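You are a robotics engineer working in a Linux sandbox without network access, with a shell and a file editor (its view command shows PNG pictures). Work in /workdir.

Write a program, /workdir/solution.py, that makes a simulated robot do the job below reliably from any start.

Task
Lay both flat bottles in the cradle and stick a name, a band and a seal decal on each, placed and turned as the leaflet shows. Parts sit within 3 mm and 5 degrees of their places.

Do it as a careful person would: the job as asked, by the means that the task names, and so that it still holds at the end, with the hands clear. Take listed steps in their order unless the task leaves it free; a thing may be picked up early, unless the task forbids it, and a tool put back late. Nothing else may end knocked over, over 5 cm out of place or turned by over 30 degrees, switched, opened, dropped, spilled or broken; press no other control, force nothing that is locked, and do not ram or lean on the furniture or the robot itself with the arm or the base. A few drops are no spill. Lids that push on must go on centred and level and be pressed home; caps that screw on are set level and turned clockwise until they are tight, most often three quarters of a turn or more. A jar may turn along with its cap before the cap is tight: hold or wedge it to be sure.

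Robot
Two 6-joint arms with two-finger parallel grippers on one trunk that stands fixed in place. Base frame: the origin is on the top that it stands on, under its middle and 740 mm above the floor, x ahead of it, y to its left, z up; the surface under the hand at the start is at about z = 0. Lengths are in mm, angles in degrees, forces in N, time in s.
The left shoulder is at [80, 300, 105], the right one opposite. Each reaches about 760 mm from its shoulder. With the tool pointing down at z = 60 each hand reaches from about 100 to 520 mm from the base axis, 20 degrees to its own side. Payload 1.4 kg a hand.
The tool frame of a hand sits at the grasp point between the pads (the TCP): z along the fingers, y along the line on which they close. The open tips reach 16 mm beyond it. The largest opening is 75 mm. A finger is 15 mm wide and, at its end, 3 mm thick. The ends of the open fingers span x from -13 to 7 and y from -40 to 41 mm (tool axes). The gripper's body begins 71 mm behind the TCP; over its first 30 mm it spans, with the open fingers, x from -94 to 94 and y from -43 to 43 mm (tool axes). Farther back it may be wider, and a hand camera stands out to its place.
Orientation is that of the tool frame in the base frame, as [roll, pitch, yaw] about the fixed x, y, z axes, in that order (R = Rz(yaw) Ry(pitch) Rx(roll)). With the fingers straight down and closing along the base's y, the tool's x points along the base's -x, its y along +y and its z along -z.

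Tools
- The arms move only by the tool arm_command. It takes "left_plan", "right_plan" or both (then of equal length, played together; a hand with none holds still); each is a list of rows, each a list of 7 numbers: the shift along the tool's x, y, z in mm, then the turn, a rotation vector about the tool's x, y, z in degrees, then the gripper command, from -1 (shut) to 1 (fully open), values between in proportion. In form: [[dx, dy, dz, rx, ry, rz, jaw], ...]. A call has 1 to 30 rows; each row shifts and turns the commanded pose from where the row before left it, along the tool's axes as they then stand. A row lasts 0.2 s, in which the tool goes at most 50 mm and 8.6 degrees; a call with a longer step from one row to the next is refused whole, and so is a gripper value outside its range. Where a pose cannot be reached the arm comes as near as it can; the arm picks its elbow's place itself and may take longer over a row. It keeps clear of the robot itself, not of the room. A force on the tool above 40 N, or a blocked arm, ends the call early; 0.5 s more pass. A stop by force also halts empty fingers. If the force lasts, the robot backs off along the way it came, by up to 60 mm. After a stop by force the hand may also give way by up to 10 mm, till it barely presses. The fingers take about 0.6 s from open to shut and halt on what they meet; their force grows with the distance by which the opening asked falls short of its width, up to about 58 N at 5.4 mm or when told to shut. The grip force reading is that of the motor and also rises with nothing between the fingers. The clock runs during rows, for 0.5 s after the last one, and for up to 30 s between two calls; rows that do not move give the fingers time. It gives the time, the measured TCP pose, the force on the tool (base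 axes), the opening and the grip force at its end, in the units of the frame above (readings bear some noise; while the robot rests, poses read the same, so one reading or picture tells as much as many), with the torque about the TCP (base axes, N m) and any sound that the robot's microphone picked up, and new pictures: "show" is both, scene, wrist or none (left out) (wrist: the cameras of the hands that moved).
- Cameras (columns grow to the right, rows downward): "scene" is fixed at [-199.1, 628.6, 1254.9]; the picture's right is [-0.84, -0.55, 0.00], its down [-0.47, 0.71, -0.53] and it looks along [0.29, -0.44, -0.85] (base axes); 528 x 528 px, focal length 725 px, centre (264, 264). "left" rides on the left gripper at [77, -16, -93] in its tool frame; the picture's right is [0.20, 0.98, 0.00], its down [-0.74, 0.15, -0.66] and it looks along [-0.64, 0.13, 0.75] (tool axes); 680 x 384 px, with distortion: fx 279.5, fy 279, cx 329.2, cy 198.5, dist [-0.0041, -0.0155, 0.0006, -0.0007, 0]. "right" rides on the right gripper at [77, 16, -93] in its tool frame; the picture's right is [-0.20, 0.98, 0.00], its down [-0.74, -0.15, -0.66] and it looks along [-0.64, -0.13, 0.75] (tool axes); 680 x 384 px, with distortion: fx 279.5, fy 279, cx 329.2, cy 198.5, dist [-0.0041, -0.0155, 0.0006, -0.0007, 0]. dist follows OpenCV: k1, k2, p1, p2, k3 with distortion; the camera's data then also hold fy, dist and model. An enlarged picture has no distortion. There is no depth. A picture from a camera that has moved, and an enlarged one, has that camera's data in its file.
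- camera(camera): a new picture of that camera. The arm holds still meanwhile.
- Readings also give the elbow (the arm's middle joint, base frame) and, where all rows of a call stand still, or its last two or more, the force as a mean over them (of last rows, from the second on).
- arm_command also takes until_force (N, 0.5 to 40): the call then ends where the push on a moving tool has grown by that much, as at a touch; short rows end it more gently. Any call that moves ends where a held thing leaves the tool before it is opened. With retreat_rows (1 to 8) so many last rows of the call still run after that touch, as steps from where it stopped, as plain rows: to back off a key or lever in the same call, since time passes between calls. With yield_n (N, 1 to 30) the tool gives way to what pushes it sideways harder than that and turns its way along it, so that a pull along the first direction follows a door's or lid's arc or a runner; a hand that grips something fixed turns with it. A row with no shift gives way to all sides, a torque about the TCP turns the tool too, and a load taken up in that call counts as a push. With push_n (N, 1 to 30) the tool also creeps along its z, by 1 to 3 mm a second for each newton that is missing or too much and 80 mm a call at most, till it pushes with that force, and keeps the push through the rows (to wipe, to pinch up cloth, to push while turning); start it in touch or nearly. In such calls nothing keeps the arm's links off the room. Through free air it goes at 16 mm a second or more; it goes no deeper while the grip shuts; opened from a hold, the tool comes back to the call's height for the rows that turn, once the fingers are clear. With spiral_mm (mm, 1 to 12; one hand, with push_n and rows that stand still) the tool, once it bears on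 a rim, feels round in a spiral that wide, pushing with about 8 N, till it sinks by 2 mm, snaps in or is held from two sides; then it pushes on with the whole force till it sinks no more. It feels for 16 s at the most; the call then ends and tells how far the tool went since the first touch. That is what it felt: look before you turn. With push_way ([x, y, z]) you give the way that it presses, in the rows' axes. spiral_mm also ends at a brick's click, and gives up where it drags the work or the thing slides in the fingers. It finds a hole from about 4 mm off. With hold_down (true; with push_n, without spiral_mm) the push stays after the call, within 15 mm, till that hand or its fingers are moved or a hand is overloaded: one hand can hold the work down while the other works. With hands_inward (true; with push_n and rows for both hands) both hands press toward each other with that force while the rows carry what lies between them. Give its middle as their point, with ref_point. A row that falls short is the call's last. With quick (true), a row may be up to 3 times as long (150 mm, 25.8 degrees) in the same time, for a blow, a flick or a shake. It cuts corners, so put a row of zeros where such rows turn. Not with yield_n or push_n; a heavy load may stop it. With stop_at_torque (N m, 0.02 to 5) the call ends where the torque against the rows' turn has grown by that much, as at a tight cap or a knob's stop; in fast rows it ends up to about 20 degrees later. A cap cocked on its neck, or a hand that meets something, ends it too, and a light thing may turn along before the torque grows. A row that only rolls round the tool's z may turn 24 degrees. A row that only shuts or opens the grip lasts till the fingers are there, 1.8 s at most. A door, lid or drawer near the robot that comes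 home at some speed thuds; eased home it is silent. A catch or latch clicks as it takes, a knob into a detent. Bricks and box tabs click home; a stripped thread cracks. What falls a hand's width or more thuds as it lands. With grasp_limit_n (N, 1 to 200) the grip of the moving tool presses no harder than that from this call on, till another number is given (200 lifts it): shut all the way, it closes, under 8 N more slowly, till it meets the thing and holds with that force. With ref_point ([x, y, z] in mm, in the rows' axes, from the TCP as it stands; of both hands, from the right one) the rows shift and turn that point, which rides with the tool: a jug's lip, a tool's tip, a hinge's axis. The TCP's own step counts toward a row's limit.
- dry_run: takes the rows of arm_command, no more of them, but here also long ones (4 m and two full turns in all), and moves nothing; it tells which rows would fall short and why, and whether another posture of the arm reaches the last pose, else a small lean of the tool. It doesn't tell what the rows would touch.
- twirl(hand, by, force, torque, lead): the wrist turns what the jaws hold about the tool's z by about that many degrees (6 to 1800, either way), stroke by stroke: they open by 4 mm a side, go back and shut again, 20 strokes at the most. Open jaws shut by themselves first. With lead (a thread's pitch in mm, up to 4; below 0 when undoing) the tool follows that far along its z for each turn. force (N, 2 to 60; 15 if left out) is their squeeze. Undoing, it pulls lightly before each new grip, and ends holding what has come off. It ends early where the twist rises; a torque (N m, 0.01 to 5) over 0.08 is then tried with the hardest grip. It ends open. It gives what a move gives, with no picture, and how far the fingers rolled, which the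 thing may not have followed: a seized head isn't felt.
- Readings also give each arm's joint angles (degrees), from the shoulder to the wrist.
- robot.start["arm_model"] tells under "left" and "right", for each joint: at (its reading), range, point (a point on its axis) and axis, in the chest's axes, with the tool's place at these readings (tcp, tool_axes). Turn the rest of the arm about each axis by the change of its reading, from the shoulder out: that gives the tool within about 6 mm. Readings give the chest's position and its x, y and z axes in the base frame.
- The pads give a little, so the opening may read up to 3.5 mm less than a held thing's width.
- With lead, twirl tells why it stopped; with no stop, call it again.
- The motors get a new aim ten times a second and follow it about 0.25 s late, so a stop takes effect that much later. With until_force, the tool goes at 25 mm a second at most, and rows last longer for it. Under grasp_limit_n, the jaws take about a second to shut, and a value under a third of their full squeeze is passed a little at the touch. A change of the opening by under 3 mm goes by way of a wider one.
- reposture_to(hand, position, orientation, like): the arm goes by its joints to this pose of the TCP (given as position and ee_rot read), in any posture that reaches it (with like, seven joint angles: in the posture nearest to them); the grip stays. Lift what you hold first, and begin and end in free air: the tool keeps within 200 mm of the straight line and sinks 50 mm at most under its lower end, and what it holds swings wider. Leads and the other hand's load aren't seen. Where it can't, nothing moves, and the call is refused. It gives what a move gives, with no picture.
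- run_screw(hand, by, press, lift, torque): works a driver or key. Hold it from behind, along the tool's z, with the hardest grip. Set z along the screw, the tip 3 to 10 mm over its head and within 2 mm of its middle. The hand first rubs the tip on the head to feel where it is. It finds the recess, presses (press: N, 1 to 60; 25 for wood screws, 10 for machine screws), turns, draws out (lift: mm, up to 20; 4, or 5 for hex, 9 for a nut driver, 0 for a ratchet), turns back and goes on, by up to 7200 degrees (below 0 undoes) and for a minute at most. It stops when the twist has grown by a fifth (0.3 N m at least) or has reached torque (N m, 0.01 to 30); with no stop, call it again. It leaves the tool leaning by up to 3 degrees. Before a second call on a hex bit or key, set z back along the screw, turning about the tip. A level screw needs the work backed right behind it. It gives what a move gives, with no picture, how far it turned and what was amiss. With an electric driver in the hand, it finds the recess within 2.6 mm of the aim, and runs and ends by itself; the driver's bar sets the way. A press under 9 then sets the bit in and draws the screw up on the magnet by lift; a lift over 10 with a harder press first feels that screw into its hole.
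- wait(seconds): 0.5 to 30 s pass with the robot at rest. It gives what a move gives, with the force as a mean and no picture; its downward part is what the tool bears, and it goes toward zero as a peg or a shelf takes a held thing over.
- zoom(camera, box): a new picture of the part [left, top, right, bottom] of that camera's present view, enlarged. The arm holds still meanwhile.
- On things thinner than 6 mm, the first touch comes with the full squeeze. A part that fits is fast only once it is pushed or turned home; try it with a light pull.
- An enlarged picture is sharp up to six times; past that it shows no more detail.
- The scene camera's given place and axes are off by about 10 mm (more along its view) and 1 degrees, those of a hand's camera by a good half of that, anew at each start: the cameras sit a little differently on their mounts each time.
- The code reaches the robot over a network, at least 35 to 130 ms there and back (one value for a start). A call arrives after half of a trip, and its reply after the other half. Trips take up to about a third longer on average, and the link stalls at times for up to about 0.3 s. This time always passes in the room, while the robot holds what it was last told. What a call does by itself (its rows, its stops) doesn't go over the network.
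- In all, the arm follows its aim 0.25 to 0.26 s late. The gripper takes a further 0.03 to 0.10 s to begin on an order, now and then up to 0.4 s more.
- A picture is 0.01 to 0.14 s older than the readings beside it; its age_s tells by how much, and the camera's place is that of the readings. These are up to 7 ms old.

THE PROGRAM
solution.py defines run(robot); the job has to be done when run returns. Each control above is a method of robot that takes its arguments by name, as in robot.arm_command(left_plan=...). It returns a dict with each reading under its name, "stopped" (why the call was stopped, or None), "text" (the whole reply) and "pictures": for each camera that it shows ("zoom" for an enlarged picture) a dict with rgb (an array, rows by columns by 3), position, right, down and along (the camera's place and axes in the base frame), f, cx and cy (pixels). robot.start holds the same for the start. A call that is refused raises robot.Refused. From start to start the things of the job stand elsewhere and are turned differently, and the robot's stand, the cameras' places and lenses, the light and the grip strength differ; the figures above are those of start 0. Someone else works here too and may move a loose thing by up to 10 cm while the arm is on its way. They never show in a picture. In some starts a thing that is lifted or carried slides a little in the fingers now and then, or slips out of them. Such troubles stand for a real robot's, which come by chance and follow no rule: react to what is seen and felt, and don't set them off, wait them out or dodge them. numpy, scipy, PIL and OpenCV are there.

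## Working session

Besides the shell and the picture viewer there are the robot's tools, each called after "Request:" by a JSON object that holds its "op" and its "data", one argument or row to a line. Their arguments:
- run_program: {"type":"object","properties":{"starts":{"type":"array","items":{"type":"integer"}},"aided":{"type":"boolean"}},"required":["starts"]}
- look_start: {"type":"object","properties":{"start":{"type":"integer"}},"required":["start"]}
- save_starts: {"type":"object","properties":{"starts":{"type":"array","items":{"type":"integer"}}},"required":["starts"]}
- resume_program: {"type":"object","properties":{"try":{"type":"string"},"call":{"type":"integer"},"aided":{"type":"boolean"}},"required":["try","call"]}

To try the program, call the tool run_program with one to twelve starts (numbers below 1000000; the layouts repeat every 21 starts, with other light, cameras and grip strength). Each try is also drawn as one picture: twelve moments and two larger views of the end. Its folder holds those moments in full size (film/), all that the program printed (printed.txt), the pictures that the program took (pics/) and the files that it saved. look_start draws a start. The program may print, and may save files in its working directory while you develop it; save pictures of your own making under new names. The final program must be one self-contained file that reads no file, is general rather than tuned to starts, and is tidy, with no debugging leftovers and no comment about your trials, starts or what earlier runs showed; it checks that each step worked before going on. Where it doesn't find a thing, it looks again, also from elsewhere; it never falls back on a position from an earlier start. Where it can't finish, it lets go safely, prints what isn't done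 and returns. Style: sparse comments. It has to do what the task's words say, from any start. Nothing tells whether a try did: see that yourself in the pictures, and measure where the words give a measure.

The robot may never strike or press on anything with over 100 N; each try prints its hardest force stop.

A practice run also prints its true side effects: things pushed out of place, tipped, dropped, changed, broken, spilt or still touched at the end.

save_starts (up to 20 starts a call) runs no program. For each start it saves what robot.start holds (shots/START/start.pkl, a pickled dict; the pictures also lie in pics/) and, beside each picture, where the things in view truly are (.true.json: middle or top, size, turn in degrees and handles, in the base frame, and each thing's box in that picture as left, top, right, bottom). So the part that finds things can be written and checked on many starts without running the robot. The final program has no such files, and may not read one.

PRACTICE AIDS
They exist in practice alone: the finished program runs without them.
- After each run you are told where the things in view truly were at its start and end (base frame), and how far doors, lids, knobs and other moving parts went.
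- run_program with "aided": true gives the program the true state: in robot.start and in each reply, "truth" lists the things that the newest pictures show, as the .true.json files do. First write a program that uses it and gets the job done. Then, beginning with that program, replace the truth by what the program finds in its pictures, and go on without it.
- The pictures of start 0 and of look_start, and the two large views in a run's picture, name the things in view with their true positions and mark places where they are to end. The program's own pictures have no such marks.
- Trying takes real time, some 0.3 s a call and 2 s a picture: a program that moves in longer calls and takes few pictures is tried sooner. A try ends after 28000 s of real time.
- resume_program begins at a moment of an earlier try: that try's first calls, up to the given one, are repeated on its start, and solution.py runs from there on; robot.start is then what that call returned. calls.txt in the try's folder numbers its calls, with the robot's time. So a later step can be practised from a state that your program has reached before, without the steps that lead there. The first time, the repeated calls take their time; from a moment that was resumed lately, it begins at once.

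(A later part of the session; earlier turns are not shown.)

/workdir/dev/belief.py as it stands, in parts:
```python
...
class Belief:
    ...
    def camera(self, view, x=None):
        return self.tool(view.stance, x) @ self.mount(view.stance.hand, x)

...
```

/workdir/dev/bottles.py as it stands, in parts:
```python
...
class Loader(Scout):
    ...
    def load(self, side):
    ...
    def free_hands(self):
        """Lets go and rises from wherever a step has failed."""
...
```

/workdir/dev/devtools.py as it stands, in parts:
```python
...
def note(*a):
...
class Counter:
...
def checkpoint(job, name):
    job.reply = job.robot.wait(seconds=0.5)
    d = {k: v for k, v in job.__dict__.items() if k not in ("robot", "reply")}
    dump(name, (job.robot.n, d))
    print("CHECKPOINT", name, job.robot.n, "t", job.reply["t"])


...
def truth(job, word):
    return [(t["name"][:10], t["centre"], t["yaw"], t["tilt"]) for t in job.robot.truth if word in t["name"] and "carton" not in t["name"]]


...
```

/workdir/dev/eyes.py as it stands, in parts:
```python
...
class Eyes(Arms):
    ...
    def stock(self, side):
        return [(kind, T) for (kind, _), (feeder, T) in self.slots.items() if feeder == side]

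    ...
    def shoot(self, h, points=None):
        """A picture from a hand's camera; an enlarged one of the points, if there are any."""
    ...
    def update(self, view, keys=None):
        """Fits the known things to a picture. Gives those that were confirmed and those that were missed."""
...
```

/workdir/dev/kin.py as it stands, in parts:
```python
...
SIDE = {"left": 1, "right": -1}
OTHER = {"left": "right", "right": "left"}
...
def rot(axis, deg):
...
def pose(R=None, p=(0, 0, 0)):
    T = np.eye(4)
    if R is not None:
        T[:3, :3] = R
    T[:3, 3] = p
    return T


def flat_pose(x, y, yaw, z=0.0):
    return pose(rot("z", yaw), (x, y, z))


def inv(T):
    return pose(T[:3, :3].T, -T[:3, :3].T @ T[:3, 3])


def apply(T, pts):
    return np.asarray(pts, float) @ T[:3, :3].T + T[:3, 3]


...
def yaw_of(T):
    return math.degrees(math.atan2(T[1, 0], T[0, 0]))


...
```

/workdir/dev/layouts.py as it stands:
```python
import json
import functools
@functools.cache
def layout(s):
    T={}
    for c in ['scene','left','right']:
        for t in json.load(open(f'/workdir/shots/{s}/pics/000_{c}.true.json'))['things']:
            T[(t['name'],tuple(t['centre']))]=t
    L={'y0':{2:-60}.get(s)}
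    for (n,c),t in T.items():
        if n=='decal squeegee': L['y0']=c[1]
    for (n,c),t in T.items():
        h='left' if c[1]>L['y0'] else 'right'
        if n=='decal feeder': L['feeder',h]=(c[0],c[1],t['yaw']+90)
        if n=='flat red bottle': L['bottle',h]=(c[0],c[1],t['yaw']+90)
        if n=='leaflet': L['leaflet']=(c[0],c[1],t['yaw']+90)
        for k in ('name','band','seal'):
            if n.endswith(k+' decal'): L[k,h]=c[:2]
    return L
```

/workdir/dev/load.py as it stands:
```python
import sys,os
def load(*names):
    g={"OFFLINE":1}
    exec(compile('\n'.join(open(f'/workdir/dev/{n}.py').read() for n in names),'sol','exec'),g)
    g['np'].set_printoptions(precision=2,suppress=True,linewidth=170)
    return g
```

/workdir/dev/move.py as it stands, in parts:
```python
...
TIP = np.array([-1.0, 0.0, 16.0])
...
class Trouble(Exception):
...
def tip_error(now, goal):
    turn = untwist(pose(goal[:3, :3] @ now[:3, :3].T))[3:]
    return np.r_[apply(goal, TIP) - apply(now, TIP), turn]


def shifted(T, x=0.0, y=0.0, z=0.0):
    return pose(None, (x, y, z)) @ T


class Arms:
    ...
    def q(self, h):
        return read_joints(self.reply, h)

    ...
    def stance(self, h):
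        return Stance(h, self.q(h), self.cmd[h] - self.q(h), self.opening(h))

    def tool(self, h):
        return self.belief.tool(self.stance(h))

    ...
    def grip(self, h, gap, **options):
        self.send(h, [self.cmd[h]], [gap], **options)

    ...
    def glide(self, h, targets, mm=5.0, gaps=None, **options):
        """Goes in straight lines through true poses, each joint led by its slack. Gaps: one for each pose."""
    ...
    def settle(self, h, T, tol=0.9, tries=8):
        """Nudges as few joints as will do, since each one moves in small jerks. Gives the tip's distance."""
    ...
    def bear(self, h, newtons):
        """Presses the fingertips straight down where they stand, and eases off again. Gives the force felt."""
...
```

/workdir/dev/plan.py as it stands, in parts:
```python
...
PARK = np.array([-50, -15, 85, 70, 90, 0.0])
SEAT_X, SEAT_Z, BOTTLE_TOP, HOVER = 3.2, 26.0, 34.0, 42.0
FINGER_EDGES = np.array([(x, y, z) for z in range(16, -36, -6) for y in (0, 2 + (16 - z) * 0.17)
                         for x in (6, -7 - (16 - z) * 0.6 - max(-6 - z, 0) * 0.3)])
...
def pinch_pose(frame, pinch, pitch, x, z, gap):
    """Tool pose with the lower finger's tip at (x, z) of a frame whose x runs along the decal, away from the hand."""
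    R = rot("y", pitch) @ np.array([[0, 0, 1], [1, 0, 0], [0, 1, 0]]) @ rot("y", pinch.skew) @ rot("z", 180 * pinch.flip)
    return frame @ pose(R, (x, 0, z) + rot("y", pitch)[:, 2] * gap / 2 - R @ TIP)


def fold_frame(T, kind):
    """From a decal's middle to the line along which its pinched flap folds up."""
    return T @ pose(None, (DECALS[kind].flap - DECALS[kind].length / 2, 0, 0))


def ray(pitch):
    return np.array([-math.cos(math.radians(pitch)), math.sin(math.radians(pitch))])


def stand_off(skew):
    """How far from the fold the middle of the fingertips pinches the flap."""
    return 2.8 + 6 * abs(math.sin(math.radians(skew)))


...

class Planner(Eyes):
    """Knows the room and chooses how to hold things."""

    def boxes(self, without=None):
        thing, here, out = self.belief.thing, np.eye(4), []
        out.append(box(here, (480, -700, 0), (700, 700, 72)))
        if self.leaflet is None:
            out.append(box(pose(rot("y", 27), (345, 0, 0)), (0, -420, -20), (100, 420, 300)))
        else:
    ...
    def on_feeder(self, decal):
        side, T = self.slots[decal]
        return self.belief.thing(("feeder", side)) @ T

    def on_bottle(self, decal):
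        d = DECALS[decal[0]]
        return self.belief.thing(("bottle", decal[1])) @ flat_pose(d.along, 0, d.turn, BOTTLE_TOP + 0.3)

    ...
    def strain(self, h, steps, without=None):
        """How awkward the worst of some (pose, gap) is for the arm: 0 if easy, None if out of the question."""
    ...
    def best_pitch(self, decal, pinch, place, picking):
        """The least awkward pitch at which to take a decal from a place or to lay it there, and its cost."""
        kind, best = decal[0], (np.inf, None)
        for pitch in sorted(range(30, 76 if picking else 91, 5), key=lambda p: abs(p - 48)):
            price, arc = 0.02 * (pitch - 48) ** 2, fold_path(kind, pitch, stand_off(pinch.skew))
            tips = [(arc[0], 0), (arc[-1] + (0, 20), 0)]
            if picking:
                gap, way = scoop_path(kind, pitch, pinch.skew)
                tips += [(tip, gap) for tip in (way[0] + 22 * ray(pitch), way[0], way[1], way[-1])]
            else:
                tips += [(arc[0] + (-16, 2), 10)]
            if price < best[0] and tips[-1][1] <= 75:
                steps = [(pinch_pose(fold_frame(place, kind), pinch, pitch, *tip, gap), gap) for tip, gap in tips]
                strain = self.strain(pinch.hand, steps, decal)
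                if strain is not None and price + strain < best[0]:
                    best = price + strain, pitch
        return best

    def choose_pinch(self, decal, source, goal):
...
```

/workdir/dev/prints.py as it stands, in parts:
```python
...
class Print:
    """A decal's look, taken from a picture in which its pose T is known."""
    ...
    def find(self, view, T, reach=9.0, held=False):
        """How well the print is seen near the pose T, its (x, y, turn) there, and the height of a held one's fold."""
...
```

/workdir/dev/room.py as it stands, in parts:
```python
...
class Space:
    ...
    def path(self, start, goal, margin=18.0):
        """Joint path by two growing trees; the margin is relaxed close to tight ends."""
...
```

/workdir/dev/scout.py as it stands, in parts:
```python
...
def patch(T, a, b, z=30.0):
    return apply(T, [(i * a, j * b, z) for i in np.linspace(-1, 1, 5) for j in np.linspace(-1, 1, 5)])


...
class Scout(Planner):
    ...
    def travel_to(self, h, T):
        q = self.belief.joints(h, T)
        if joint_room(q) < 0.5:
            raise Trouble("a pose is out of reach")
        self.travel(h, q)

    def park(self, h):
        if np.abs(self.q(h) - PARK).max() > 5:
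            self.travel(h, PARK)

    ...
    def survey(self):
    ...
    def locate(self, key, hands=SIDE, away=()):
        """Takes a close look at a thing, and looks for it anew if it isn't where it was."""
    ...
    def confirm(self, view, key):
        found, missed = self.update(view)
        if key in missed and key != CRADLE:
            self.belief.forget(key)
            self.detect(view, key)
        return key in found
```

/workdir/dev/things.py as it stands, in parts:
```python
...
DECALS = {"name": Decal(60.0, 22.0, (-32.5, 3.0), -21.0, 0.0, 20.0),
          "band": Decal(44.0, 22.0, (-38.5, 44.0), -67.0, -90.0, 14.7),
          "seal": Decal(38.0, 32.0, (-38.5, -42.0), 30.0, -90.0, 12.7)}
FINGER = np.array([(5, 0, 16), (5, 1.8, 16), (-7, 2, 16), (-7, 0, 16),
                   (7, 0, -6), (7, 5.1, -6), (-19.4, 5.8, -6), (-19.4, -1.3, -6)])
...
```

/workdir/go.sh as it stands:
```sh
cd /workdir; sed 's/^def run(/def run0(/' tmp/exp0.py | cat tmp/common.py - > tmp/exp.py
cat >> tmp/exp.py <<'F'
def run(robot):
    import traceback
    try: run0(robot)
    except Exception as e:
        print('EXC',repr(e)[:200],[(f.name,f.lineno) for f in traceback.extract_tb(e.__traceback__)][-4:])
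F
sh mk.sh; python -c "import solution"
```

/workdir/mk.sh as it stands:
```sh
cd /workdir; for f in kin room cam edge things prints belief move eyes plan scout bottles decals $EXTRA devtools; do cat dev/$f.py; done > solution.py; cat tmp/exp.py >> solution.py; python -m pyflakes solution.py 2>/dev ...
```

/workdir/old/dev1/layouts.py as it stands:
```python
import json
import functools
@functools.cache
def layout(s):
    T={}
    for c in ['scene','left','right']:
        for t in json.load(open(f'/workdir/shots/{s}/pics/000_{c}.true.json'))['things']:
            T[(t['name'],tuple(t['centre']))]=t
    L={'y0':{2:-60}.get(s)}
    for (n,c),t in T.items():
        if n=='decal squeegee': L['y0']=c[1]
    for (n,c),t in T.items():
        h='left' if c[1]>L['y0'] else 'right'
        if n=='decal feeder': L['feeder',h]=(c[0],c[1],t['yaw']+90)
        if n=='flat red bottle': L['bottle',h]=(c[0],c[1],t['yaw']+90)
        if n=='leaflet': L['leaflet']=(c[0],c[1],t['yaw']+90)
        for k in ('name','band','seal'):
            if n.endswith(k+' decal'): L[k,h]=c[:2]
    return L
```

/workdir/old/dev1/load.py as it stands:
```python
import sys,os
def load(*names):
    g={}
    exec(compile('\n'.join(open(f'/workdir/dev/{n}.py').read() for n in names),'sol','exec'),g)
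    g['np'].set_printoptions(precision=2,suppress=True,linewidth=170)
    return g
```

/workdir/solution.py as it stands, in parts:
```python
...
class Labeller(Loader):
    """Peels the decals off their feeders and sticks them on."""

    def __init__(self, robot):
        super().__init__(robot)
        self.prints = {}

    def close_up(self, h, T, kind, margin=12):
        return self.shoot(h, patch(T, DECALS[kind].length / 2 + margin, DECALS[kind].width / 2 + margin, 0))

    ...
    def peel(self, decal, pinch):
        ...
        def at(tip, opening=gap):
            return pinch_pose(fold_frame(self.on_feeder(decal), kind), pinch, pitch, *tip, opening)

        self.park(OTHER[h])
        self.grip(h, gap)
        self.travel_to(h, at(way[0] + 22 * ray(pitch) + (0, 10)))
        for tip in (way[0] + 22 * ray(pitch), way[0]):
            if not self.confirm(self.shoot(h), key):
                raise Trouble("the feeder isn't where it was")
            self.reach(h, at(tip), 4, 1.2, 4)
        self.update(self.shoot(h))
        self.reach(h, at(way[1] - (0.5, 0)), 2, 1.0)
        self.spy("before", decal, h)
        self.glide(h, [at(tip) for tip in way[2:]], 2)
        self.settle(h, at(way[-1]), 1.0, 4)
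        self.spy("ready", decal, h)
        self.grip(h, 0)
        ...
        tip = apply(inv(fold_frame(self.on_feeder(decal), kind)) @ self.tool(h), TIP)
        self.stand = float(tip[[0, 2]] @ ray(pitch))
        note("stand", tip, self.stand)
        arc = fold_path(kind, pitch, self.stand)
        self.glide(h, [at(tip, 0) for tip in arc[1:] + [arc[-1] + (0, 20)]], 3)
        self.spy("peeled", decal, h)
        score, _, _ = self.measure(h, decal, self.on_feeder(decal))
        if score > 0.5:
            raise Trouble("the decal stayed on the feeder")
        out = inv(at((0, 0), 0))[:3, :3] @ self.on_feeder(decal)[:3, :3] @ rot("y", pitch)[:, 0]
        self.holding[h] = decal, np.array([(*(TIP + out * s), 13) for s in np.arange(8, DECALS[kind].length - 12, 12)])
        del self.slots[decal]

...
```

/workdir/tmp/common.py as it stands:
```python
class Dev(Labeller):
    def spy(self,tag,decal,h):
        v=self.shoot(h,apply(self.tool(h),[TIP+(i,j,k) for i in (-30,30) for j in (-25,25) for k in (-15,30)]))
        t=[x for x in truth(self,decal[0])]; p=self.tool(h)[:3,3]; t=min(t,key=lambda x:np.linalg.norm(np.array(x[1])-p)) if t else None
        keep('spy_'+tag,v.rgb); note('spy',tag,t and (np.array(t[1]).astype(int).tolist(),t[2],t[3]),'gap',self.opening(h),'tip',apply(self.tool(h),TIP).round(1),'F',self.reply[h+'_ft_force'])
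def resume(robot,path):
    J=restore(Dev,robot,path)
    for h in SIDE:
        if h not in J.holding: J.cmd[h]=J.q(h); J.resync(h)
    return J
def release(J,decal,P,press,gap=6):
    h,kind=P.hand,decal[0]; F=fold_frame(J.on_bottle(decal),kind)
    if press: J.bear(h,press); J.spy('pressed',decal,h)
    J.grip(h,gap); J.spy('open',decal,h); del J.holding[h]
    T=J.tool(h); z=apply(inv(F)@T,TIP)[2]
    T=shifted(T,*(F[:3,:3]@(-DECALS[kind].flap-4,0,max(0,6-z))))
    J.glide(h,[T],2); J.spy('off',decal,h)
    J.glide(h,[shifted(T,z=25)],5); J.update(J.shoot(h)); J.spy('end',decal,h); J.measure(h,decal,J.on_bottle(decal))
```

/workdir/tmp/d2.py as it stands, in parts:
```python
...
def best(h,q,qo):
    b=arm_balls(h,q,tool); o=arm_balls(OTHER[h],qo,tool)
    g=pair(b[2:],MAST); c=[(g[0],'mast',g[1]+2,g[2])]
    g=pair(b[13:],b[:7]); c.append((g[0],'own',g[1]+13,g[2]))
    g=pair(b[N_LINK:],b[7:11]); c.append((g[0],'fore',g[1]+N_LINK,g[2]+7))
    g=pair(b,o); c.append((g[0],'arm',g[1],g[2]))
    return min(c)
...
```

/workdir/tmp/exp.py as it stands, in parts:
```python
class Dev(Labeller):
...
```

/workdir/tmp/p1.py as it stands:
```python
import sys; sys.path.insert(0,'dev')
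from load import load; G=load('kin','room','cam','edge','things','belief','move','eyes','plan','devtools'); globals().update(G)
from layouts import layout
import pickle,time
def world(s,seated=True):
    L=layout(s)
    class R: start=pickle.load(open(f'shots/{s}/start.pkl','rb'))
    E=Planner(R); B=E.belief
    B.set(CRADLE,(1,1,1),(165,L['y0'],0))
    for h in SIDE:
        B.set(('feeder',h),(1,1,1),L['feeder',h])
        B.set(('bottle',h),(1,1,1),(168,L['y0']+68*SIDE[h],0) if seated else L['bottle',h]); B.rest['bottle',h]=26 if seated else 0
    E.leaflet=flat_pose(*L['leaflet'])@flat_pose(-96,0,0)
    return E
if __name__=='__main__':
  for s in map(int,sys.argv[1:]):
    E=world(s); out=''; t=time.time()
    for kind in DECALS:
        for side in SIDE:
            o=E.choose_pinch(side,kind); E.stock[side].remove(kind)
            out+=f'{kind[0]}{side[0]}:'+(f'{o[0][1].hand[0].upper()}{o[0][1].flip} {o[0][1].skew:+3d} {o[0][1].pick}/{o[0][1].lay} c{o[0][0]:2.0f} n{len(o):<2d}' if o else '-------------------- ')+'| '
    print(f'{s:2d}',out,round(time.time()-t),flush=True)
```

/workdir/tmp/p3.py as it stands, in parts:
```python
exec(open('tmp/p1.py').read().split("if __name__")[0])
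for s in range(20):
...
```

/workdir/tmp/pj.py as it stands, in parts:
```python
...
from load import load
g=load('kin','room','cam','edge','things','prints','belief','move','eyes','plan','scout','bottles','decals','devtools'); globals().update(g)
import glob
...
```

```bash
cd /workdir && python - <<'E'
s=open('dev/plan.py').read()
old=s[s.index('def stand_off'):s.index('class Planner')]
new='''def pinch_depth(kind, pitch, skew):
    """Opening for the scoop, and how far the flap's end reaches past the middle of the fingertips."""
    flap, (back, up), corner = DECALS[kind].flap, ray(pitch), 6 * abs(math.sin(math.radians(skew)))
    gap = 2 * flap * math.sin(math.radians(pitch - RAISE))
    return gap, min(0.58 * flap, flap - 3.5 - corner, (-gap * back - 0.8) / up - corner)


def scoop_path(kind, pitch, skew):
    """Opening, and places of the lower fingertip from behind the flap's end to where the flap is partly raised."""
    gap, depth = pinch_depth(kind, pitch, skew)
    way = [DECALS[kind].flap * ray(RAISE * t) - depth * ray(pitch) for t in np.linspace(0, 1, 4)]
    return gap, [way[0] - (6, 0), *way]


def fold_path(kind, pitch, stand):
    """Places of the fingertips from where the held decal lies flat up to where only its far end touches."""
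    rest = DECALS[kind].length - DECALS[kind].flap
    return [(rest * (1 + DRAG * t), 0) + rest * ray(pitch * t) + stand * ray(pitch) for t in np.linspace(0, 1, 7)]


'''
s=s.replace(old,new)
s=s.replace("FINGER_EDGES =","RAISE, DRAG = 20.0, 0.2\nFINGER_EDGES =")
old=s[s.index('            price, arc ='):s.index('                strain = self.strain(pinch.hand')]
new='''            price, (gap, depth) = 0.02 * (pitch - 48) ** 2, pinch_depth(kind, pitch, pinch.skew)
            flat = (DECALS[kind].flap - pinch_depth(kind, 50, pinch.skew)[1]) * ray(pitch)
            if picking:
                way = scoop_path(kind, pitch, pinch.skew)[1]
                tips = [(tip, gap) for tip in (way[0] + 22 * ray(pitch), way[0], way[1], way[-1])]
                tips += [(flat, 0), (flat + (0, DECALS[kind].length * 0.8), 0)]
                price += 4 * max(6 - depth - 3 * abs(math.sin(math.radians(pinch.skew))), 0) ** 2
            else:
                tips = [(flat, 0), (fold_path(kind, pitch, 7)[-1] + (0, 20), 0), ((-DECALS[kind].flap - 6, 6), 6)]
            if price < best[0] and (depth > 1 or not picking):
                steps = [(pinch_pose(fold_frame(place, kind), pinch, pitch, *tip, gap), gap) for tip, gap in tips]
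'''
s=s.replace(old,new)
open('dev/plan.py','w').write(s)
s=open('tmp/p1.py').read()
s=s.replace("'things','belief'","'things','prints','belief'").replace("o=E.choose_pinch(side,kind); E.stock[side].remove(kind)","d=(kind,side); o=E.choose_pinch(d,E.on_feeder(d),E.on_bottle(d)); del E.slots[d]")
open('tmp/p1.py','w').write(s)
E
(python tmp/p1.py 0 1 2 3 4 5 6 7 8 9 > tmp/o1.txt &  python tmp/p1.py 10 11 12 13 14 15 16 17 18 19 > tmp/o2.txt; wait); cat tmp/o1.txt tmp/o2.txt; python - <<'E'
import sys; sys.path.insert(0,'dev')
from layouts import layout
for s in range(20):
    L=layout(s); print(s,L['y0'],L['feeder','left'],L['feeder','right'])
E
```

```text
 0 nl:L0  +0 55/65 c 8 n9 | nr:R1  +0 75/65 c27 n4 | bl:L0  +0 50/50 c 0 n5 | br:L0 -30 65/50 c23 n5 | sl:L0  +0 50/50 c11 n8 | sr:R0 +30 65/70 c40 n5 |  5
 1 nl:R1  +0 50/60 c 6 n8 | nr:R1  +0 50/65 c 7 n8 | bl:L0  +0 50/50 c 0 n4 | br:L0 -15 50/50 c 8 n5 | sl:R0 +30 55/80 c35 n8 | sr:R0 +30 50/70 c23 n8 |  5
 2 nl:L0  +0 75/65 c30 n2 | nr:R1  +0 75/65 c27 n3 | bl:L1 -15 70/55 c20 n5 | br:R1  +0 75/85 c51 n4 | sl:L0  +0 70/50 c24 n6 | sr:R0 +15 60/75 c28 n3 |  8
 3 nl:R1 +30 55/65 c21 n3 | nr:R1  +0 50/65 c13 n6 | bl:-------------------- | br:L0 -15 50/50 c 8 n10| sl:L0  +0 65/50 c17 n6 | sr:L0 -15 60/40 c17 n6 |  7
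 4 nl:L0  +0 70/65 c20 n6 | nr:R1  +0 55/65 c14 n6 | bl:L0  +0 70/50 c15 n7 | br:L0 -15 50/50 c 8 n6 | sl:L0 +15 55/50 c 6 n6 | sr:R1 +15 55/75 c21 n6 |  7
 5 nl:L0  +0 50/65 c 7 n7 | nr:R1  +0 75/65 c37 n2 | bl:L0  +0 55/50 c 1 n7 | br:R1 -15 75/85 c77 n1 | sl:L0 +15 50/50 c 5 n6 | sr:-------------------- |  8
 6 nl:L0  +0 55/70 c11 n4 | nr:R1  +0 65/65 c13 n6 | bl:L1  +0 50/55 c 1 n8 | br:L0 -15 70/50 c18 n5 | sl:L1  +0 55/50 c 1 n8 | sr:R1  +0 65/85 c36 n7 |  7
 7 nl:R1  +0 55/65 c14 n6 | nr:-------------------- | bl:L0  +0 75/50 c26 n4 | br:R0  +0 65/90 c53 n2 | sl:L0  +0 70/50 c27 n6 | sr:R0 +15 50/75 c25 n1 |  7
 8 nl:L0  +0 60/70 c13 n6 | nr:L0 -30 40/65 c37 n2 | bl:L0  +0 65/60 c13 n6 | br:L0 -15 45/50 c17 n2 | sl:L0 +15 50/65 c18 n4 | sr:-------------------- |  7
 9 nl:R1 +30 45/65 c29 n2 | nr:R1  +0 50/65 c13 n5 | bl:-------------------- | br:L0 -15 50/50 c 8 n6 | sl:L0 +15 70/50 c26 n4 | sr:R1 +15 55/75 c21 n6 |  5
10 nl:L0  +0 60/65 c11 n6 | nr:R1  +0 55/65 c14 n6 | bl:L0  +0 65/50 c 8 n8 | br:L0 -15 55/50 c 9 n6 | sl:L0 +15 60/50 c 8 n8 | sr:R1 +15 55/75 c21 n6 |  5
11 nl:L0  +0 60/70 c13 n5 | nr:L0 -30 45/65 c21 n3 | bl:L1  +0 65/55 c 7 n8 | br:L0 -15 40/50 c10 n5 | sl:L1 -15 65/50 c12 n7 | sr:-------------------- |  5
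12 nl:L0  +0 50/65 c 7 n9 | nr:R1  +0 50/65 c13 n5 | bl:L0  +0 60/50 c 3 n5 | br:L0 -30 50/50 c14 n7 | sl:L0 +15 50/50 c 5 n6 | sr:R1 +15 50/75 c20 n6 |  6
13 nl:R1 +15 50/65 c14 n6 | nr:R1  +0 50/65 c 7 n9 | bl:L0 +15 70/60 c30 n3 | br:L0 -15 50/50 c 8 n6 | sl:L0 +15 55/65 c25 n6 | sr:L0  +0 50/40 c 5 n6 |  7
14 nl:L0  +0 50/70 c10 n5 | nr:L0 -30 50/65 c20 n5 | bl:L1  +0 50/55 c 1 n9 | br:L0 -15 50/50 c 8 n4 | sl:L1  +0 55/50 c 2 n8 | sr:R1 +15 75/80 c73 n2 |  7
15 nl:R1  +0 40/65 c17 n5 | nr:R1  +0 50/65 c13 n6 | bl:L0  +0 70/50 c25 n2 | br:L0 -15 50/50 c 8 n6 | sl:L0  +0 65/50 c17 n5 | sr:R1 +15 50/75 c20 n7 |  6
16 nl:L0  +0 75/70 c24 n3 | nr:L0  +0 35/60 c11 n6 | bl:L1  +0 55/55 c 2 n7 | br:L0 -15 50/50 c 8 n6 | sl:L1  +0 70/50 c15 n6 | sr:L0  +0 30/40 c20 n3 |  9
17 nl:L0  +0 50/65 c 7 n8 | nr:R1  +0 60/65 c16 n6 | bl:L0  +0 50/50 c 0 n7 | br:L0 -15 50/50 c 8 n7 | sl:L0 +15 50/50 c 5 n8 | sr:R1 +15 65/75 c26 n7 |  6
18 nl:L0  +0 60/70 c13 n6 | nr:R1  +0 60/65 c10 n4 | bl:L0  +0 65/60 c11 n7 | br:R1 -15 60/90 c44 n5 | sl:L0 +15 50/65 c18 n4 | sr:R0 +30 55/75 c26 n6 |  7
19 nl:L0  +0 50/70 c10 n6 | nr:R1  +0 70/65 c17 n4 | bl:L0 +15 55/60 c12 n6 | br:R1  +0 70/85 c53 n2 | sl:L0 +15 50/65 c27 n6 | sr:R1  +0 70/85 c47 n7 |  7
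0 -60.0 (294.0, 105.0, 30.0) (244.0, -303.0, -13.0)
1 -10.0 (289.0, 160.0, 37.0) (318.0, -244.0, -14.0)
2 -60 (191.0, 183.0, -37.0) (256.0, -303.0, 14.0)
3 -60.0 (174.0, 163.0, 9.0) (291.0, -209.0, -24.0)
4 -60.0 (229.0, 176.0, -4.0) (299.0, -232.0, -7.0)
5 -10.0 (296.0, 174.0, 6.0) (211.0, -250.0, 3.0)
6 40.0 (297.0, 266.0, -16.0) (253.0, -196.0, 5.0)
7 -60.0 (140.0, 148.0, 35.0) (264.0, -287.0, 37.0)
8 40.0 (277.0, 193.0, 11.0) (156.0, -208.0, 1.0)
9 -60.0 (158.0, 181.0, -2.0) (302.0, -307.0, -17.0)
10 -60.0 (233.0, 173.0, -18.0) (293.0, -227.0, -7.0)
11 40.0 (289.0, 286.0, 17.0) (194.0, -183.0, -9.0)
12 -60.0 (305.0, 176.0, 18.0) (313.0, -222.0, 9.0)
13 40.0 (271.0, 241.0, 32.0) (323.0, -128.0, -12.0)
14 40.0 (334.0, 247.0, -1.0) (237.0, -196.0, -13.0)
15 -60.0 (177.0, 184.0, 30.0) (326.0, -224.0, -5.0)
16 40.0 (256.0, 288.0, -17.0) (228.0, -195.0, -36.0)
17 -60.0 (307.0, 181.0, 4.0) (283.0, -224.0, -16.0)
18 40.0 (281.0, 190.0, 11.0) (260.0, -208.0, 22.0)
19 40.0 (300.0, 204.0, 30.0) (188.0, -151.0, 28.0)
```

```bash
cd /workdir && cat > dev/decals.py <<'E'


# ---------------------------------------------------------------- the decals

DABS = {"name": [(0, 0), (14, 0), (26, 0), (-14, 0), (-26, 0)],
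        "band": [(0, 0), (10, 0), (18, 0), (-10, 0), (-18, 0)],
        "seal": [(0, 0), (10, 0), (-10, 0), (0, 8), (0, -8)]}


class Labeller(Loader):
    """Peels the decals off their feeders and sticks them on."""

    def __init__(self, robot):
        super().__init__(robot)
        self.prints = {}

    def close_up(self, h, T, kind, margin=12):
        return self.shoot(h, patch(T, DECALS[kind].length / 2 + margin, DECALS[kind].width / 2 + margin, 0))

    def learn(self, side):
        """Takes the look of a feeder's decals while they are still untouched."""
        key, places, decals = ("feeder", side), [], [(kind, side) for kind in DECALS]
        for _ in range(3):
            h = self.locate(key, away=places).stance.hand
            view = self.shoot(h, patch(self.on_feeder(decals[0]), 40, 68, 0))
            self.update(view, [key])
            for decal in decals:
                look = Print(decal[0], view, inv(self.belief.camera(view)) @ self.on_feeder(decal))
                note("print", decal, round(look.quality, 1))
                if decal not in self.prints or look.quality > self.prints[decal].quality:
                    self.prints[decal] = look
            if min(self.prints[decal].quality for decal in decals) > 6:
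                return
            places.append(view.told[:3, 3])

    def measure(self, h, decal, place, **options):
        view = self.close_up(h, place, decal[0])
        found = self.prints[decal].find(view, inv(self.belief.camera(view)) @ place, **options)
        note("measure", decal, round(found[0], 2), found[1], round(found[2], 1), truth(self, decal[0]))
        return found

    def find_on_feeder(self, decal):
        side, places = self.slots[decal][0], []
        for reach in (9, 20, 30):
            view = self.locate(("feeder", side), away=places)
            score, offset, _ = self.measure(view.stance.hand, decal, self.on_feeder(decal), reach=reach)
            if score > 0.55:
                if np.abs(offset).max() > 1.2:
                    self.slots[decal] = side, self.slots[decal][1] @ flat_pose(*offset)
                return
            places.append(view.told[:3, 3])
        del self.slots[decal]
        raise Trouble("the decal is no longer on its feeder")

    def peel(self, decal, pinch):
        """Scoops up the overhanging flap and pulls the decal off. Gives the fingertips' distance from the fold."""
        h, kind, key, pitch = pinch.hand, decal[0], ("feeder", self.slots[decal][0]), pinch.pick
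        gap, way = scoop_path(kind, pitch, pinch.skew)

        def at(tip, opening=gap):
            return pinch_pose(fold_frame(self.on_feeder(decal), kind), pinch, pitch, *tip, opening)

        self.park(OTHER[h])
        self.grip(h, gap)
        self.travel_to(h, at(way[0] + 22 * ray(pitch) + (0, 10)))
        for tip in (way[0] + 22 * ray(pitch), way[0]):
            if not self.confirm(self.shoot(h), key):
                raise Trouble("the feeder isn't where it was")
            self.reach(h, at(tip), 4, 1.2, 4)
        self.update(self.shoot(h))
        self.reach(h, at(way[1] - (0.5, 0)), 2, 1.0)
        self.glide(h, [at(tip) for tip in way[2:]], 2)
        self.settle(h, at(way[-1]), 1.0, 4)
        self.spy("ready", decal, h)
        self.grip(h, 0)
        self.spy("shut", decal, h)
        tip = apply(inv(fold_frame(self.on_feeder(decal), kind)) @ self.tool(h), TIP)[[0, 2]]
        stand, rest = float(tip @ ray(pitch)), DECALS[kind].length - DECALS[kind].flap
        note("stand", tip, stand)
        arc = [tip + ((1, 0) + ray(pitch * t)) * (0.4 * rest, rest) for t in (0.25, 0.5, 0.75, 1)]
        self.glide(h, [at(tip, 0) for tip in arc + [arc[-1] + (0, 15)]], 3)
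        self.spy("peeled", decal, h)
        if np.linalg.norm(tip_error(self.tool(h), at(arc[-1] + (0, 15), 0))[:3]) > 9:
            self.glide(h, [at(arc[1], 0)], 3)
            self.grip(h, gap)
            raise Trouble("the decal doesn't come off")
        if self.measure(h, decal, self.on_feeder(decal), reach=14)[0] > 0.5:
            raise Trouble("the decal stayed on the feeder")
        out = inv(at((0, 0), 0))[:3, :3] @ self.on_feeder(decal)[:3, :3] @ rot("y", pitch)[:, 0]
        self.holding[h] = decal, np.array([(*(TIP + out * s), 13) for s in np.arange(8, DECALS[kind].length - 12, 12)])
        return stand

    def lay(self, decal, pinch, stand):
        """Draws the decal down from its far end, sets it right, and presses the fold on before letting go."""
        h, kind, pitch, aim = pinch.hand, decal[0], pinch.lay, np.eye(4)
        arc = fold_path(kind, pitch, stand)

        def at(tip):
            return pinch_pose(fold_frame(self.on_bottle(decal) @ aim, kind), pinch, pitch, *tip, 0)

        self.travel_to(h, at(arc[-1] + (0, 22)))
        for z in (10, 4):
            if not self.confirm(self.shoot(h), ("bottle", decal[1])):
                note("TROUBLE bottle not confirmed")
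            self.reach(h, at(arc[-1] + (0, z)), 4, 1.5, 3)
        self.glide(h, [at(tip + (0, 2.5)) for tip in arc[::-1]], 2.5)
        low, pressed = arc[0] + (0, 2.5), False
        for attempt in range(14):
            if not pressed:
                self.settle(h, at(low), 0.8, 5)
            self.update(self.shoot(h))
            score, (x, y, turn), height = self.measure(h, decal, self.on_bottle(decal), held=True)
            if score < 0.35:
                raise Trouble("the decal isn't seen under the fingers")
            good = math.hypot(x, y) < 0.9 + 0.3 * pressed + 0.06 * attempt and abs(turn) < 1.5 + 0.12 * attempt
            if pressed and (good or attempt > 11):
                break
            now = inv(self.on_bottle(decal)) @ self.tool(h) @ inv(inv(self.on_bottle(decal) @ aim) @ at(arc[0]))
            aim = inv(flat_pose(x, y, turn)) @ flat_pose(*now[:2, 3], yaw_of(now))
            if pressed:
                low = arc[0] + (0, apply(now, (DECALS[kind].flap - DECALS[kind].length / 2, 0, 0))[2] + 2)
                self.glide(h, [shifted(self.tool(h), z=5), at(low + (0, 3)), at(low)], 2)
                pressed = False
            elif good or attempt > 9:
                self.glide(h, [at(low - (0, 3))], 1.5)
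                self.bear(h, 7)
                pressed = True
        self.spy("down", decal, h)
        self.grip(h, 6)
        self.spy("open", decal, h)
        del self.holding[h], self.slots[decal]
        frame, T = fold_frame(self.on_bottle(decal), kind), self.tool(h)
        T = shifted(T, *frame[:3, :3] @ (-DECALS[kind].flap - 4, 0, max(0, 6 - apply(inv(frame) @ T, TIP)[2])))
        self.glide(h, [T, shifted(T, z=25)], 2.5)
        self.spy("end", decal, h)

    def dab_pose(self, decal, R, spot, z):
        """The shut fingertips' lowest part stands over a spot of the decal."""
        tips = np.r_[FINGER[:4], FINGER[:4] * (1, -1, 1)] @ R.T
        lowest = tips[tips[:, 2] < tips[:, 2].min() + 1].mean(0)
        return pose(R, apply(self.on_bottle(decal), (*spot, z)) - lowest)

    def choose_dab(self, decal):
        options = []
        for h, yaw, lean, tip in itertools.product(SIDE, range(0, 360, 90), (0, -12, 12, -24, 24, -36, 36), (0, -15, 15)):
            R = rot("z", yaw_of(self.on_bottle(decal)) + yaw) @ rot("x", lean) @ rot("y", 180 + tip)
            cost = 0.6 * abs(lean) + abs(tip) + 15 * (yaw % 180 == 0) + 10 * (np.abs(self.q(h) - PARK).max() < 5)
            if not options or cost < min(options)[0]:
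                spots = DABS[decal[0]]
                steps = [(self.dab_pose(decal, R, spot, z), 0) for spot in spots[2::2] for z in (2, 25)]
                strain = self.strain(h, steps)
                if strain is not None:
                    options.append((cost + strain, len(options), h, R))
        if not options:
            raise Trouble("no hand can press the decal on")
        return min(options)[2:]

    def press(self, decal):
        h, R = self.choose_dab(decal)
        note("dab", h, R[:, 2], R[:, 1])
        self.park(OTHER[h])
        self.grip(h, 0)
        self.travel_to(h, self.dab_pose(decal, R, (0, 0), 25))
        self.update(self.shoot(h))
        self.measure(h, decal, self.on_bottle(decal))
        for spot in DABS[decal[0]]:
            for depth in (0, 2, 4):
                over = self.dab_pose(decal, R, spot, 7)
                self.glide(h, [shifted(self.tool(h), z=max(0, over[2, 3] - self.tool(h)[2, 3])), over,
                               shifted(over, z=-7.5 - depth)], 3)
                if self.bear(h, 12) > 7:
                    break
            else:
                raise Trouble("the decal couldn't be pressed on")
        self.glide(h, [shifted(self.tool(h), z=30)], 5)

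    def inspect(self, decal):
        """The decal's distance from its place and its turn, or None if it isn't seen there."""
        places = []
        for _ in range(3):
            view = self.locate(("bottle", decal[1]), away=places)
            score, (x, y, turn), _ = self.measure(view.stance.hand, decal, self.on_bottle(decal))
            if score > 0.6:
                return math.hypot(x, y), abs(turn)
            places.append(view.told[:3, 3])
        return None

    def stick(self, decal):
        for attempt in range(4):
            try:
                if decal in self.slots:
                    self.find_on_feeder(decal)
                    options = self.choose_pinch(decal, self.on_feeder(decal), self.on_bottle(decal))
                    if not options:
                        raise Trouble("no hand can carry it there")
                    pinch = options[0][1]
                    note(decal, options[0])
                    self.lay(decal, pinch, self.peel(decal, pinch))
                self.press(decal)
                return
            except Trouble as trouble:
                note("TROUBLE", decal, trouble)
                self.free_hands()
                if "no hand" in str(trouble) or "no longer" in str(trouble):
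                    return

    def spy(self, *a):
        pass
E
cat > tmp/exp0.py <<'E'
def run(robot):
    J=Dev(Counter(robot)); J.survey()
    for side in SIDE: J.learn(side)
    for side in SIDE: J.load(side)
    checkpoint(J,'bottles')
    for kind in DECALS:
        for side in SIDE:
            J.stick((kind,side)); checkpoint(J,kind+side)
    for side in SIDE:
        for kind in DECALS: note('INSPECT',kind,side,J.inspect((kind,side)))
    for h in SIDE: J.park(h)
E
sed -i 's/    print("CHECKPOINT", name, job.robot.n, "t", job.reply\["t"\])/    note("CHECKPOINT", name, job.robot.n, "t", job.reply["t"])/' dev/devtools.py; sh go.sh
```

```text
(no output)
```

Request:
{"op": "run_program", "data": {
  "starts": [4,12,17],
  "aided": true
}}

```text
start 4: the program ran to its end; ended at 1044 s after 780 calls; force stops 0; side effects: none; picture: runs/046_start4/film.png
truly, at the start (base frame, mm): flat red bottle middle [314.0, 345.0, 17.0], turned -78.0 degrees; band decal middle [194.0, 223.0, 75.0], turned -4.0 degrees; name decal middle [197.0, 182.0, 75.0], turned -94.0 degrees; blue seal decal middle [187.0, 138.0, 75.0], turned -4.0 degrees; flat red bottle middle [270.0, -455.0, 17.0], turned -71.0 degrees; band decal middle [266.0, -183.0, 75.0], turned -7.0 degrees; name decal middle [267.0, -225.0, 75.0], turned -97.0 degrees; green seal decal middle [255.0, -269.0, 75.0], turned -7.0 degrees; decal feeder middle [299.0, -232.0, 38.0], turned -97.0 degrees; name decal carton middle [560.0, -390.0, 35.0], turned -87.0 degrees; decal feeder middle [229.0, 176.0, 38.0], turned -94.0 degrees; leaflet middle [512.0, -58.0, 133.0], turned -87.0 degrees; decal squeegee middle [315.0, -60.0, 30.0], turned -90.0 degrees; seal decal carton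 middle [550.0, -565.0, 35.0], turned -95.0 degrees
truly, at the end (base frame, mm): flat red bottle middle [167.0, 8.0, 43.0], turned -90.0 degrees; name decal middle [103.0, -8.0, 61.0], turned -175.0 degrees; blue seal decal middle [200.0, 7.0, 60.0], turned -89.0 degrees; flat red bottle middle [168.0, -127.0, 43.0], turned -90.0 degrees; band decal middle [103.0, -130.0, 61.0], turned -90.0 degrees; name decal middle [137.0, -144.0, 60.0], turned -90.0 degrees; green seal decal middle [194.0, -125.0, 60.0], turned -87.0 degrees; decal feeder middle [298.0, -231.0, 38.0], turned -97.0 degrees; seal decal carton middle [550.0, -565.0, 35.0], turned -95.0 degrees; decal feeder middle [224.0, 174.0, 38.0], turned -90.0 degrees; name decal carton middle [560.0, -390.0, 35.0], turned -87.0 degrees
303 TROUBLE ('name', 'right') the decal isn't seen under the fingers
315 TROUBLE ('name', 'right') the decal is no longer on its feeder
353 TROUBLE ('band', 'left') the decal isn't seen under the fingers
373 TROUBLE ('band', 'left') the decal is no longer on its feeder
526 TROUBLE bottle not confirmed
661 TROUBLE ('seal', 'right') the decal stayed on the feeder

start 12: the program ran to its end; ended at 1145 s after 705 calls; force stops 0; side effects: none; picture: runs/046_start12/film.png
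truly, at the start (base frame, mm): flat red bottle middle [271.0, 341.0, 17.0], turned -68.0 degrees; band decal middle [255.0, 206.0, 75.0], turned 18.0 degrees; name decal middle [273.0, 169.0, 75.0], turned -72.0 degrees; blue seal decal middle [282.0, 124.0, 75.0], turned 18.0 degrees; flat red bottle middle [115.0, -485.0, 17.0], turned -79.0 degrees; band decal middle [268.0, -185.0, 75.0], turned 9.0 degrees; name decal middle [281.0, -224.0, 75.0], turned -81.0 degrees; green seal decal middle [282.0, -270.0, 75.0], turned 9.0 degrees; decal feeder middle [313.0, -222.0, 38.0], turned -81.0 degrees; decal feeder middle [305.0, 176.0, 38.0], turned -72.0 degrees; name decal carton middle [560.0, -390.0, 35.0], turned -87.0 degrees; decal squeegee middle [315.0, -60.0, 30.0], turned -90.0 degrees; leaflet middle [530.0, -24.0, 133.0], turned -89.0 degrees; seal decal carton middle [550.0, -565.0, 35.0], turned -95.0 degrees
truly, at the end (base frame, mm): flat red bottle middle [168.0, 8.0, 43.0], turned -90.0 degrees; band decal middle [82.0, -135.0, 62.0], turned -111.0 degrees; name decal middle [147.0, 7.0, 60.0], turned -89.0 degrees; blue seal decal middle [198.0, 8.0, 60.0], turned -90.0 degrees; flat red bottle middle [168.0, -128.0, 43.0], turned -90.0 degrees; band decal middle [82.0, -134.0, 65.0], turned -109.0 degrees; name decal middle [159.0, -51.0, 5.0], turned 50.0 degrees; green seal decal middle [199.0, -127.0, 60.0], turned -90.0 degrees; decal squeegee middle [315.0, -60.0, 30.0], turned -90.0 degrees; decal feeder middle [304.0, 176.0, 38.0], turned -71.0 degrees; decal feeder middle [313.0, -222.0, 38.0], turned -81.0 degrees; leaflet middle [530.0, -24.0, 133.0], turned -89.0 degrees; seal decal carton middle [550.0, -565.0, 35.0], turned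 -95.0 degrees; name decal carton middle [560.0, -390.0, 35.0], turned -87.0 degrees
291 TROUBLE ('name', 'right') the decal isn't seen under the fingers
303 TROUBLE ('name', 'right') the decal is no longer on its feeder
404 TROUBLE bottle not confirmed
407 TROUBLE bottle not confirmed
414 TROUBLE ('band', 'right') the decal isn't seen under the fingers
429 TROUBLE ('band', 'right') the decal is no longer on its feeder
513 TROUBLE ('seal', 'right') the feeder isn't where it was
524 TROUBLE ('seal', 'right') the feeder isn't where it was
534 TROUBLE ('seal', 'right') the feeder isn't where it was
576 TROUBLE bottle not confirmed
578 TROUBLE bottle not confirmed
639 TROUBLE ('seal', 'right') no hand can press the decal on
EXC Trouble("the right bottle can't be found") [('run0', 1840), ('inspect', 1687), ('locate', 1388), ('search', 1376)]

start 17: the program ran to its end; ended at 961 s after 689 calls; force stops 0; side effects: none; picture: runs/046_start17/film.png
truly, at the start (base frame, mm): flat red bottle middle [248.0, 346.0, 17.0], turned -73.0 degrees; band decal middle [265.0, 222.0, 75.0], turned 4.0 degrees; name decal middle [274.0, 182.0, 75.0], turned -86.0 degrees; blue seal decal middle [271.0, 136.0, 75.0], turned 4.0 degrees; flat red bottle middle [232.0, -425.0, 17.0], turned -119.0 degrees; band decal middle [258.0, -171.0, 75.0], turned -16.0 degrees; name decal middle [252.0, -213.0, 75.0], turned -106.0 degrees; green seal decal middle [234.0, -254.0, 75.0], turned -16.0 degrees; decal feeder middle [283.0, -224.0, 38.0], turned -106.0 degrees; decal feeder middle [307.0, 181.0, 38.0], turned -86.0 degrees; name decal carton middle [560.0, -390.0, 35.0], turned -87.0 degrees; decal squeegee middle [315.0, -60.0, 30.0], turned -90.0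 degrees; leaflet middle [525.0, 30.0, 133.0], turned -92.0 degrees; seal decal carton middle [550.0, -565.0, 35.0], turned -95.0 degrees
truly, at the end (base frame, mm): flat red bottle middle [169.0, 8.0, 43.0], turned -90.0 degrees; band decal middle [170.0, 209.0, 75.0], turned 8.0 degrees; name decal middle [180.0, 169.0, 75.0], turned -84.0 degrees; flat red bottle middle [168.0, -128.0, 43.0], turned -90.0 degrees; band decal middle [199.0, 5.0, 65.0], turned -92.0 degrees; name decal middle [148.0, -128.0, 60.0], turned -91.0 degrees; green seal decal middle [195.0, -130.0, 60.0], turned -96.0 degrees; decal feeder middle [283.0, -224.0, 38.0], turned -106.0 degrees; seal decal carton middle [550.0, -565.0, 35.0], turned -95.0 degrees; decal feeder middle [214.0, 170.0, 38.0], turned -82.0 degrees; name decal carton middle [560.0, -390.0, 35.0], turned -87.0 degrees
163 TROUBLE ('name', 'left') the decal doesn't come off
191 TROUBLE ('name', 'left') the decal doesn't come off
224 TROUBLE ('name', 'left') the decal doesn't come off
252 TROUBLE ('name', 'left') the decal doesn't come off
351 TROUBLE ('band', 'left') no hand can carry it there
384 TROUBLE bottle not confirmed
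387 TROUBLE bottle not confirmed
489 TROUBLE ('seal', 'left') the decal isn't seen under the fingers
502 TROUBLE ('seal', 'left') the decal is no longer on its feeder
```

```bash
cd /workdir && ls && wc -l dev/*.py && cat go.sh mk.sh && cat tmp/common.py tmp/exp0.py
```

```text
dev
go.sh
mk.sh
old
pics
runs
shots
solution.py
start0
tmp
   90 dev/arm0.py
  206 dev/belief.py
  110 dev/bottles.py
   46 dev/cam.py
  208 dev/decals.py
   98 dev/devtools.py
  100 dev/edge.py
  130 dev/eyes.py
  100 dev/kin.py
   19 dev/layouts.py
    6 dev/load.py
  183 dev/move.py
  189 dev/plan.py
   75 dev/prints.py
  246 dev/rig1.py
  129 dev/room.py
  121 dev/scout.py
  117 dev/things.py
 2173 total
cd /workdir; sed 's/^def run(/def run0(/' tmp/exp0.py | cat tmp/common.py - > tmp/exp.py
cat >> tmp/exp.py <<'F'
def run(robot):
    import traceback
    try: run0(robot)
    except Exception as e:
        print('EXC',repr(e)[:200],[(f.name,f.lineno) for f in traceback.extract_tb(e.__traceback__)][-4:])
F
sh mk.sh; python -c "import solution"
cd /workdir; for f in kin room cam edge things prints belief move eyes plan scout bottles decals $EXTRA devtools; do cat dev/$f.py; done > solution.py; cat tmp/exp.py >> solution.py; python -m pyflakes solution.py 2>/dev/null | head
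class Dev(Labeller):
    def spy(self,tag,decal,h):
        v=self.shoot(h,apply(self.tool(h),[TIP+(i,j,k) for i in (-30,30) for j in (-25,25) for k in (-15,30)]))
        t=[x for x in truth(self,decal[0])]; p=self.tool(h)[:3,3]; t=min(t,key=lambda x:np.linalg.norm(np.array(x[1])-p)) if t else None
        keep('spy_'+tag,v.rgb); note('spy',tag,t and (np.array(t[1]).astype(int).tolist(),t[2],t[3]),'gap',self.opening(h),'tip',apply(self.tool(h),TIP).round(1),'F',self.reply[h+'_ft_force'])
def resume(robot,path):
    J=restore(Dev,robot,path)
    for h in SIDE:
        if h not in J.holding: J.cmd[h]=J.q(h); J.resync(h)
    return J
def release(J,decal,P,press,gap=6):
    h,kind=P.hand,decal[0]; F=fold_frame(J.on_bottle(decal),kind)
    if press: J.bear(h,press); J.spy('pressed',decal,h)
    J.grip(h,gap); J.spy('open',decal,h); del J.holding[h]
    T=J.tool(h); z=apply(inv(F)@T,TIP)[2]
    T=shifted(T,*(F[:3,:3]@(-DECALS[kind].flap-4,0,max(0,6-z))))
    J.glide(h,[T],2); J.spy('off',decal,h)
    J.glide(h,[shifted(T,z=25)],5); J.update(J.shoot(h)); J.spy('end',decal,h); J.measure(h,decal,J.on_bottle(decal))
def run(robot):
    J=Dev(Counter(robot)); J.survey()
    for side in SIDE: J.learn(side)
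    for side in SIDE: J.load(side)
    checkpoint(J,'bottles')
    for kind in DECALS:
        for side in SIDE:
            J.stick((kind,side)); checkpoint(J,kind+side)
    for side in SIDE:
        for kind in DECALS: note('INSPECT',kind,side,J.inspect((kind,side)))
    for h in SIDE: J.park(h)
```

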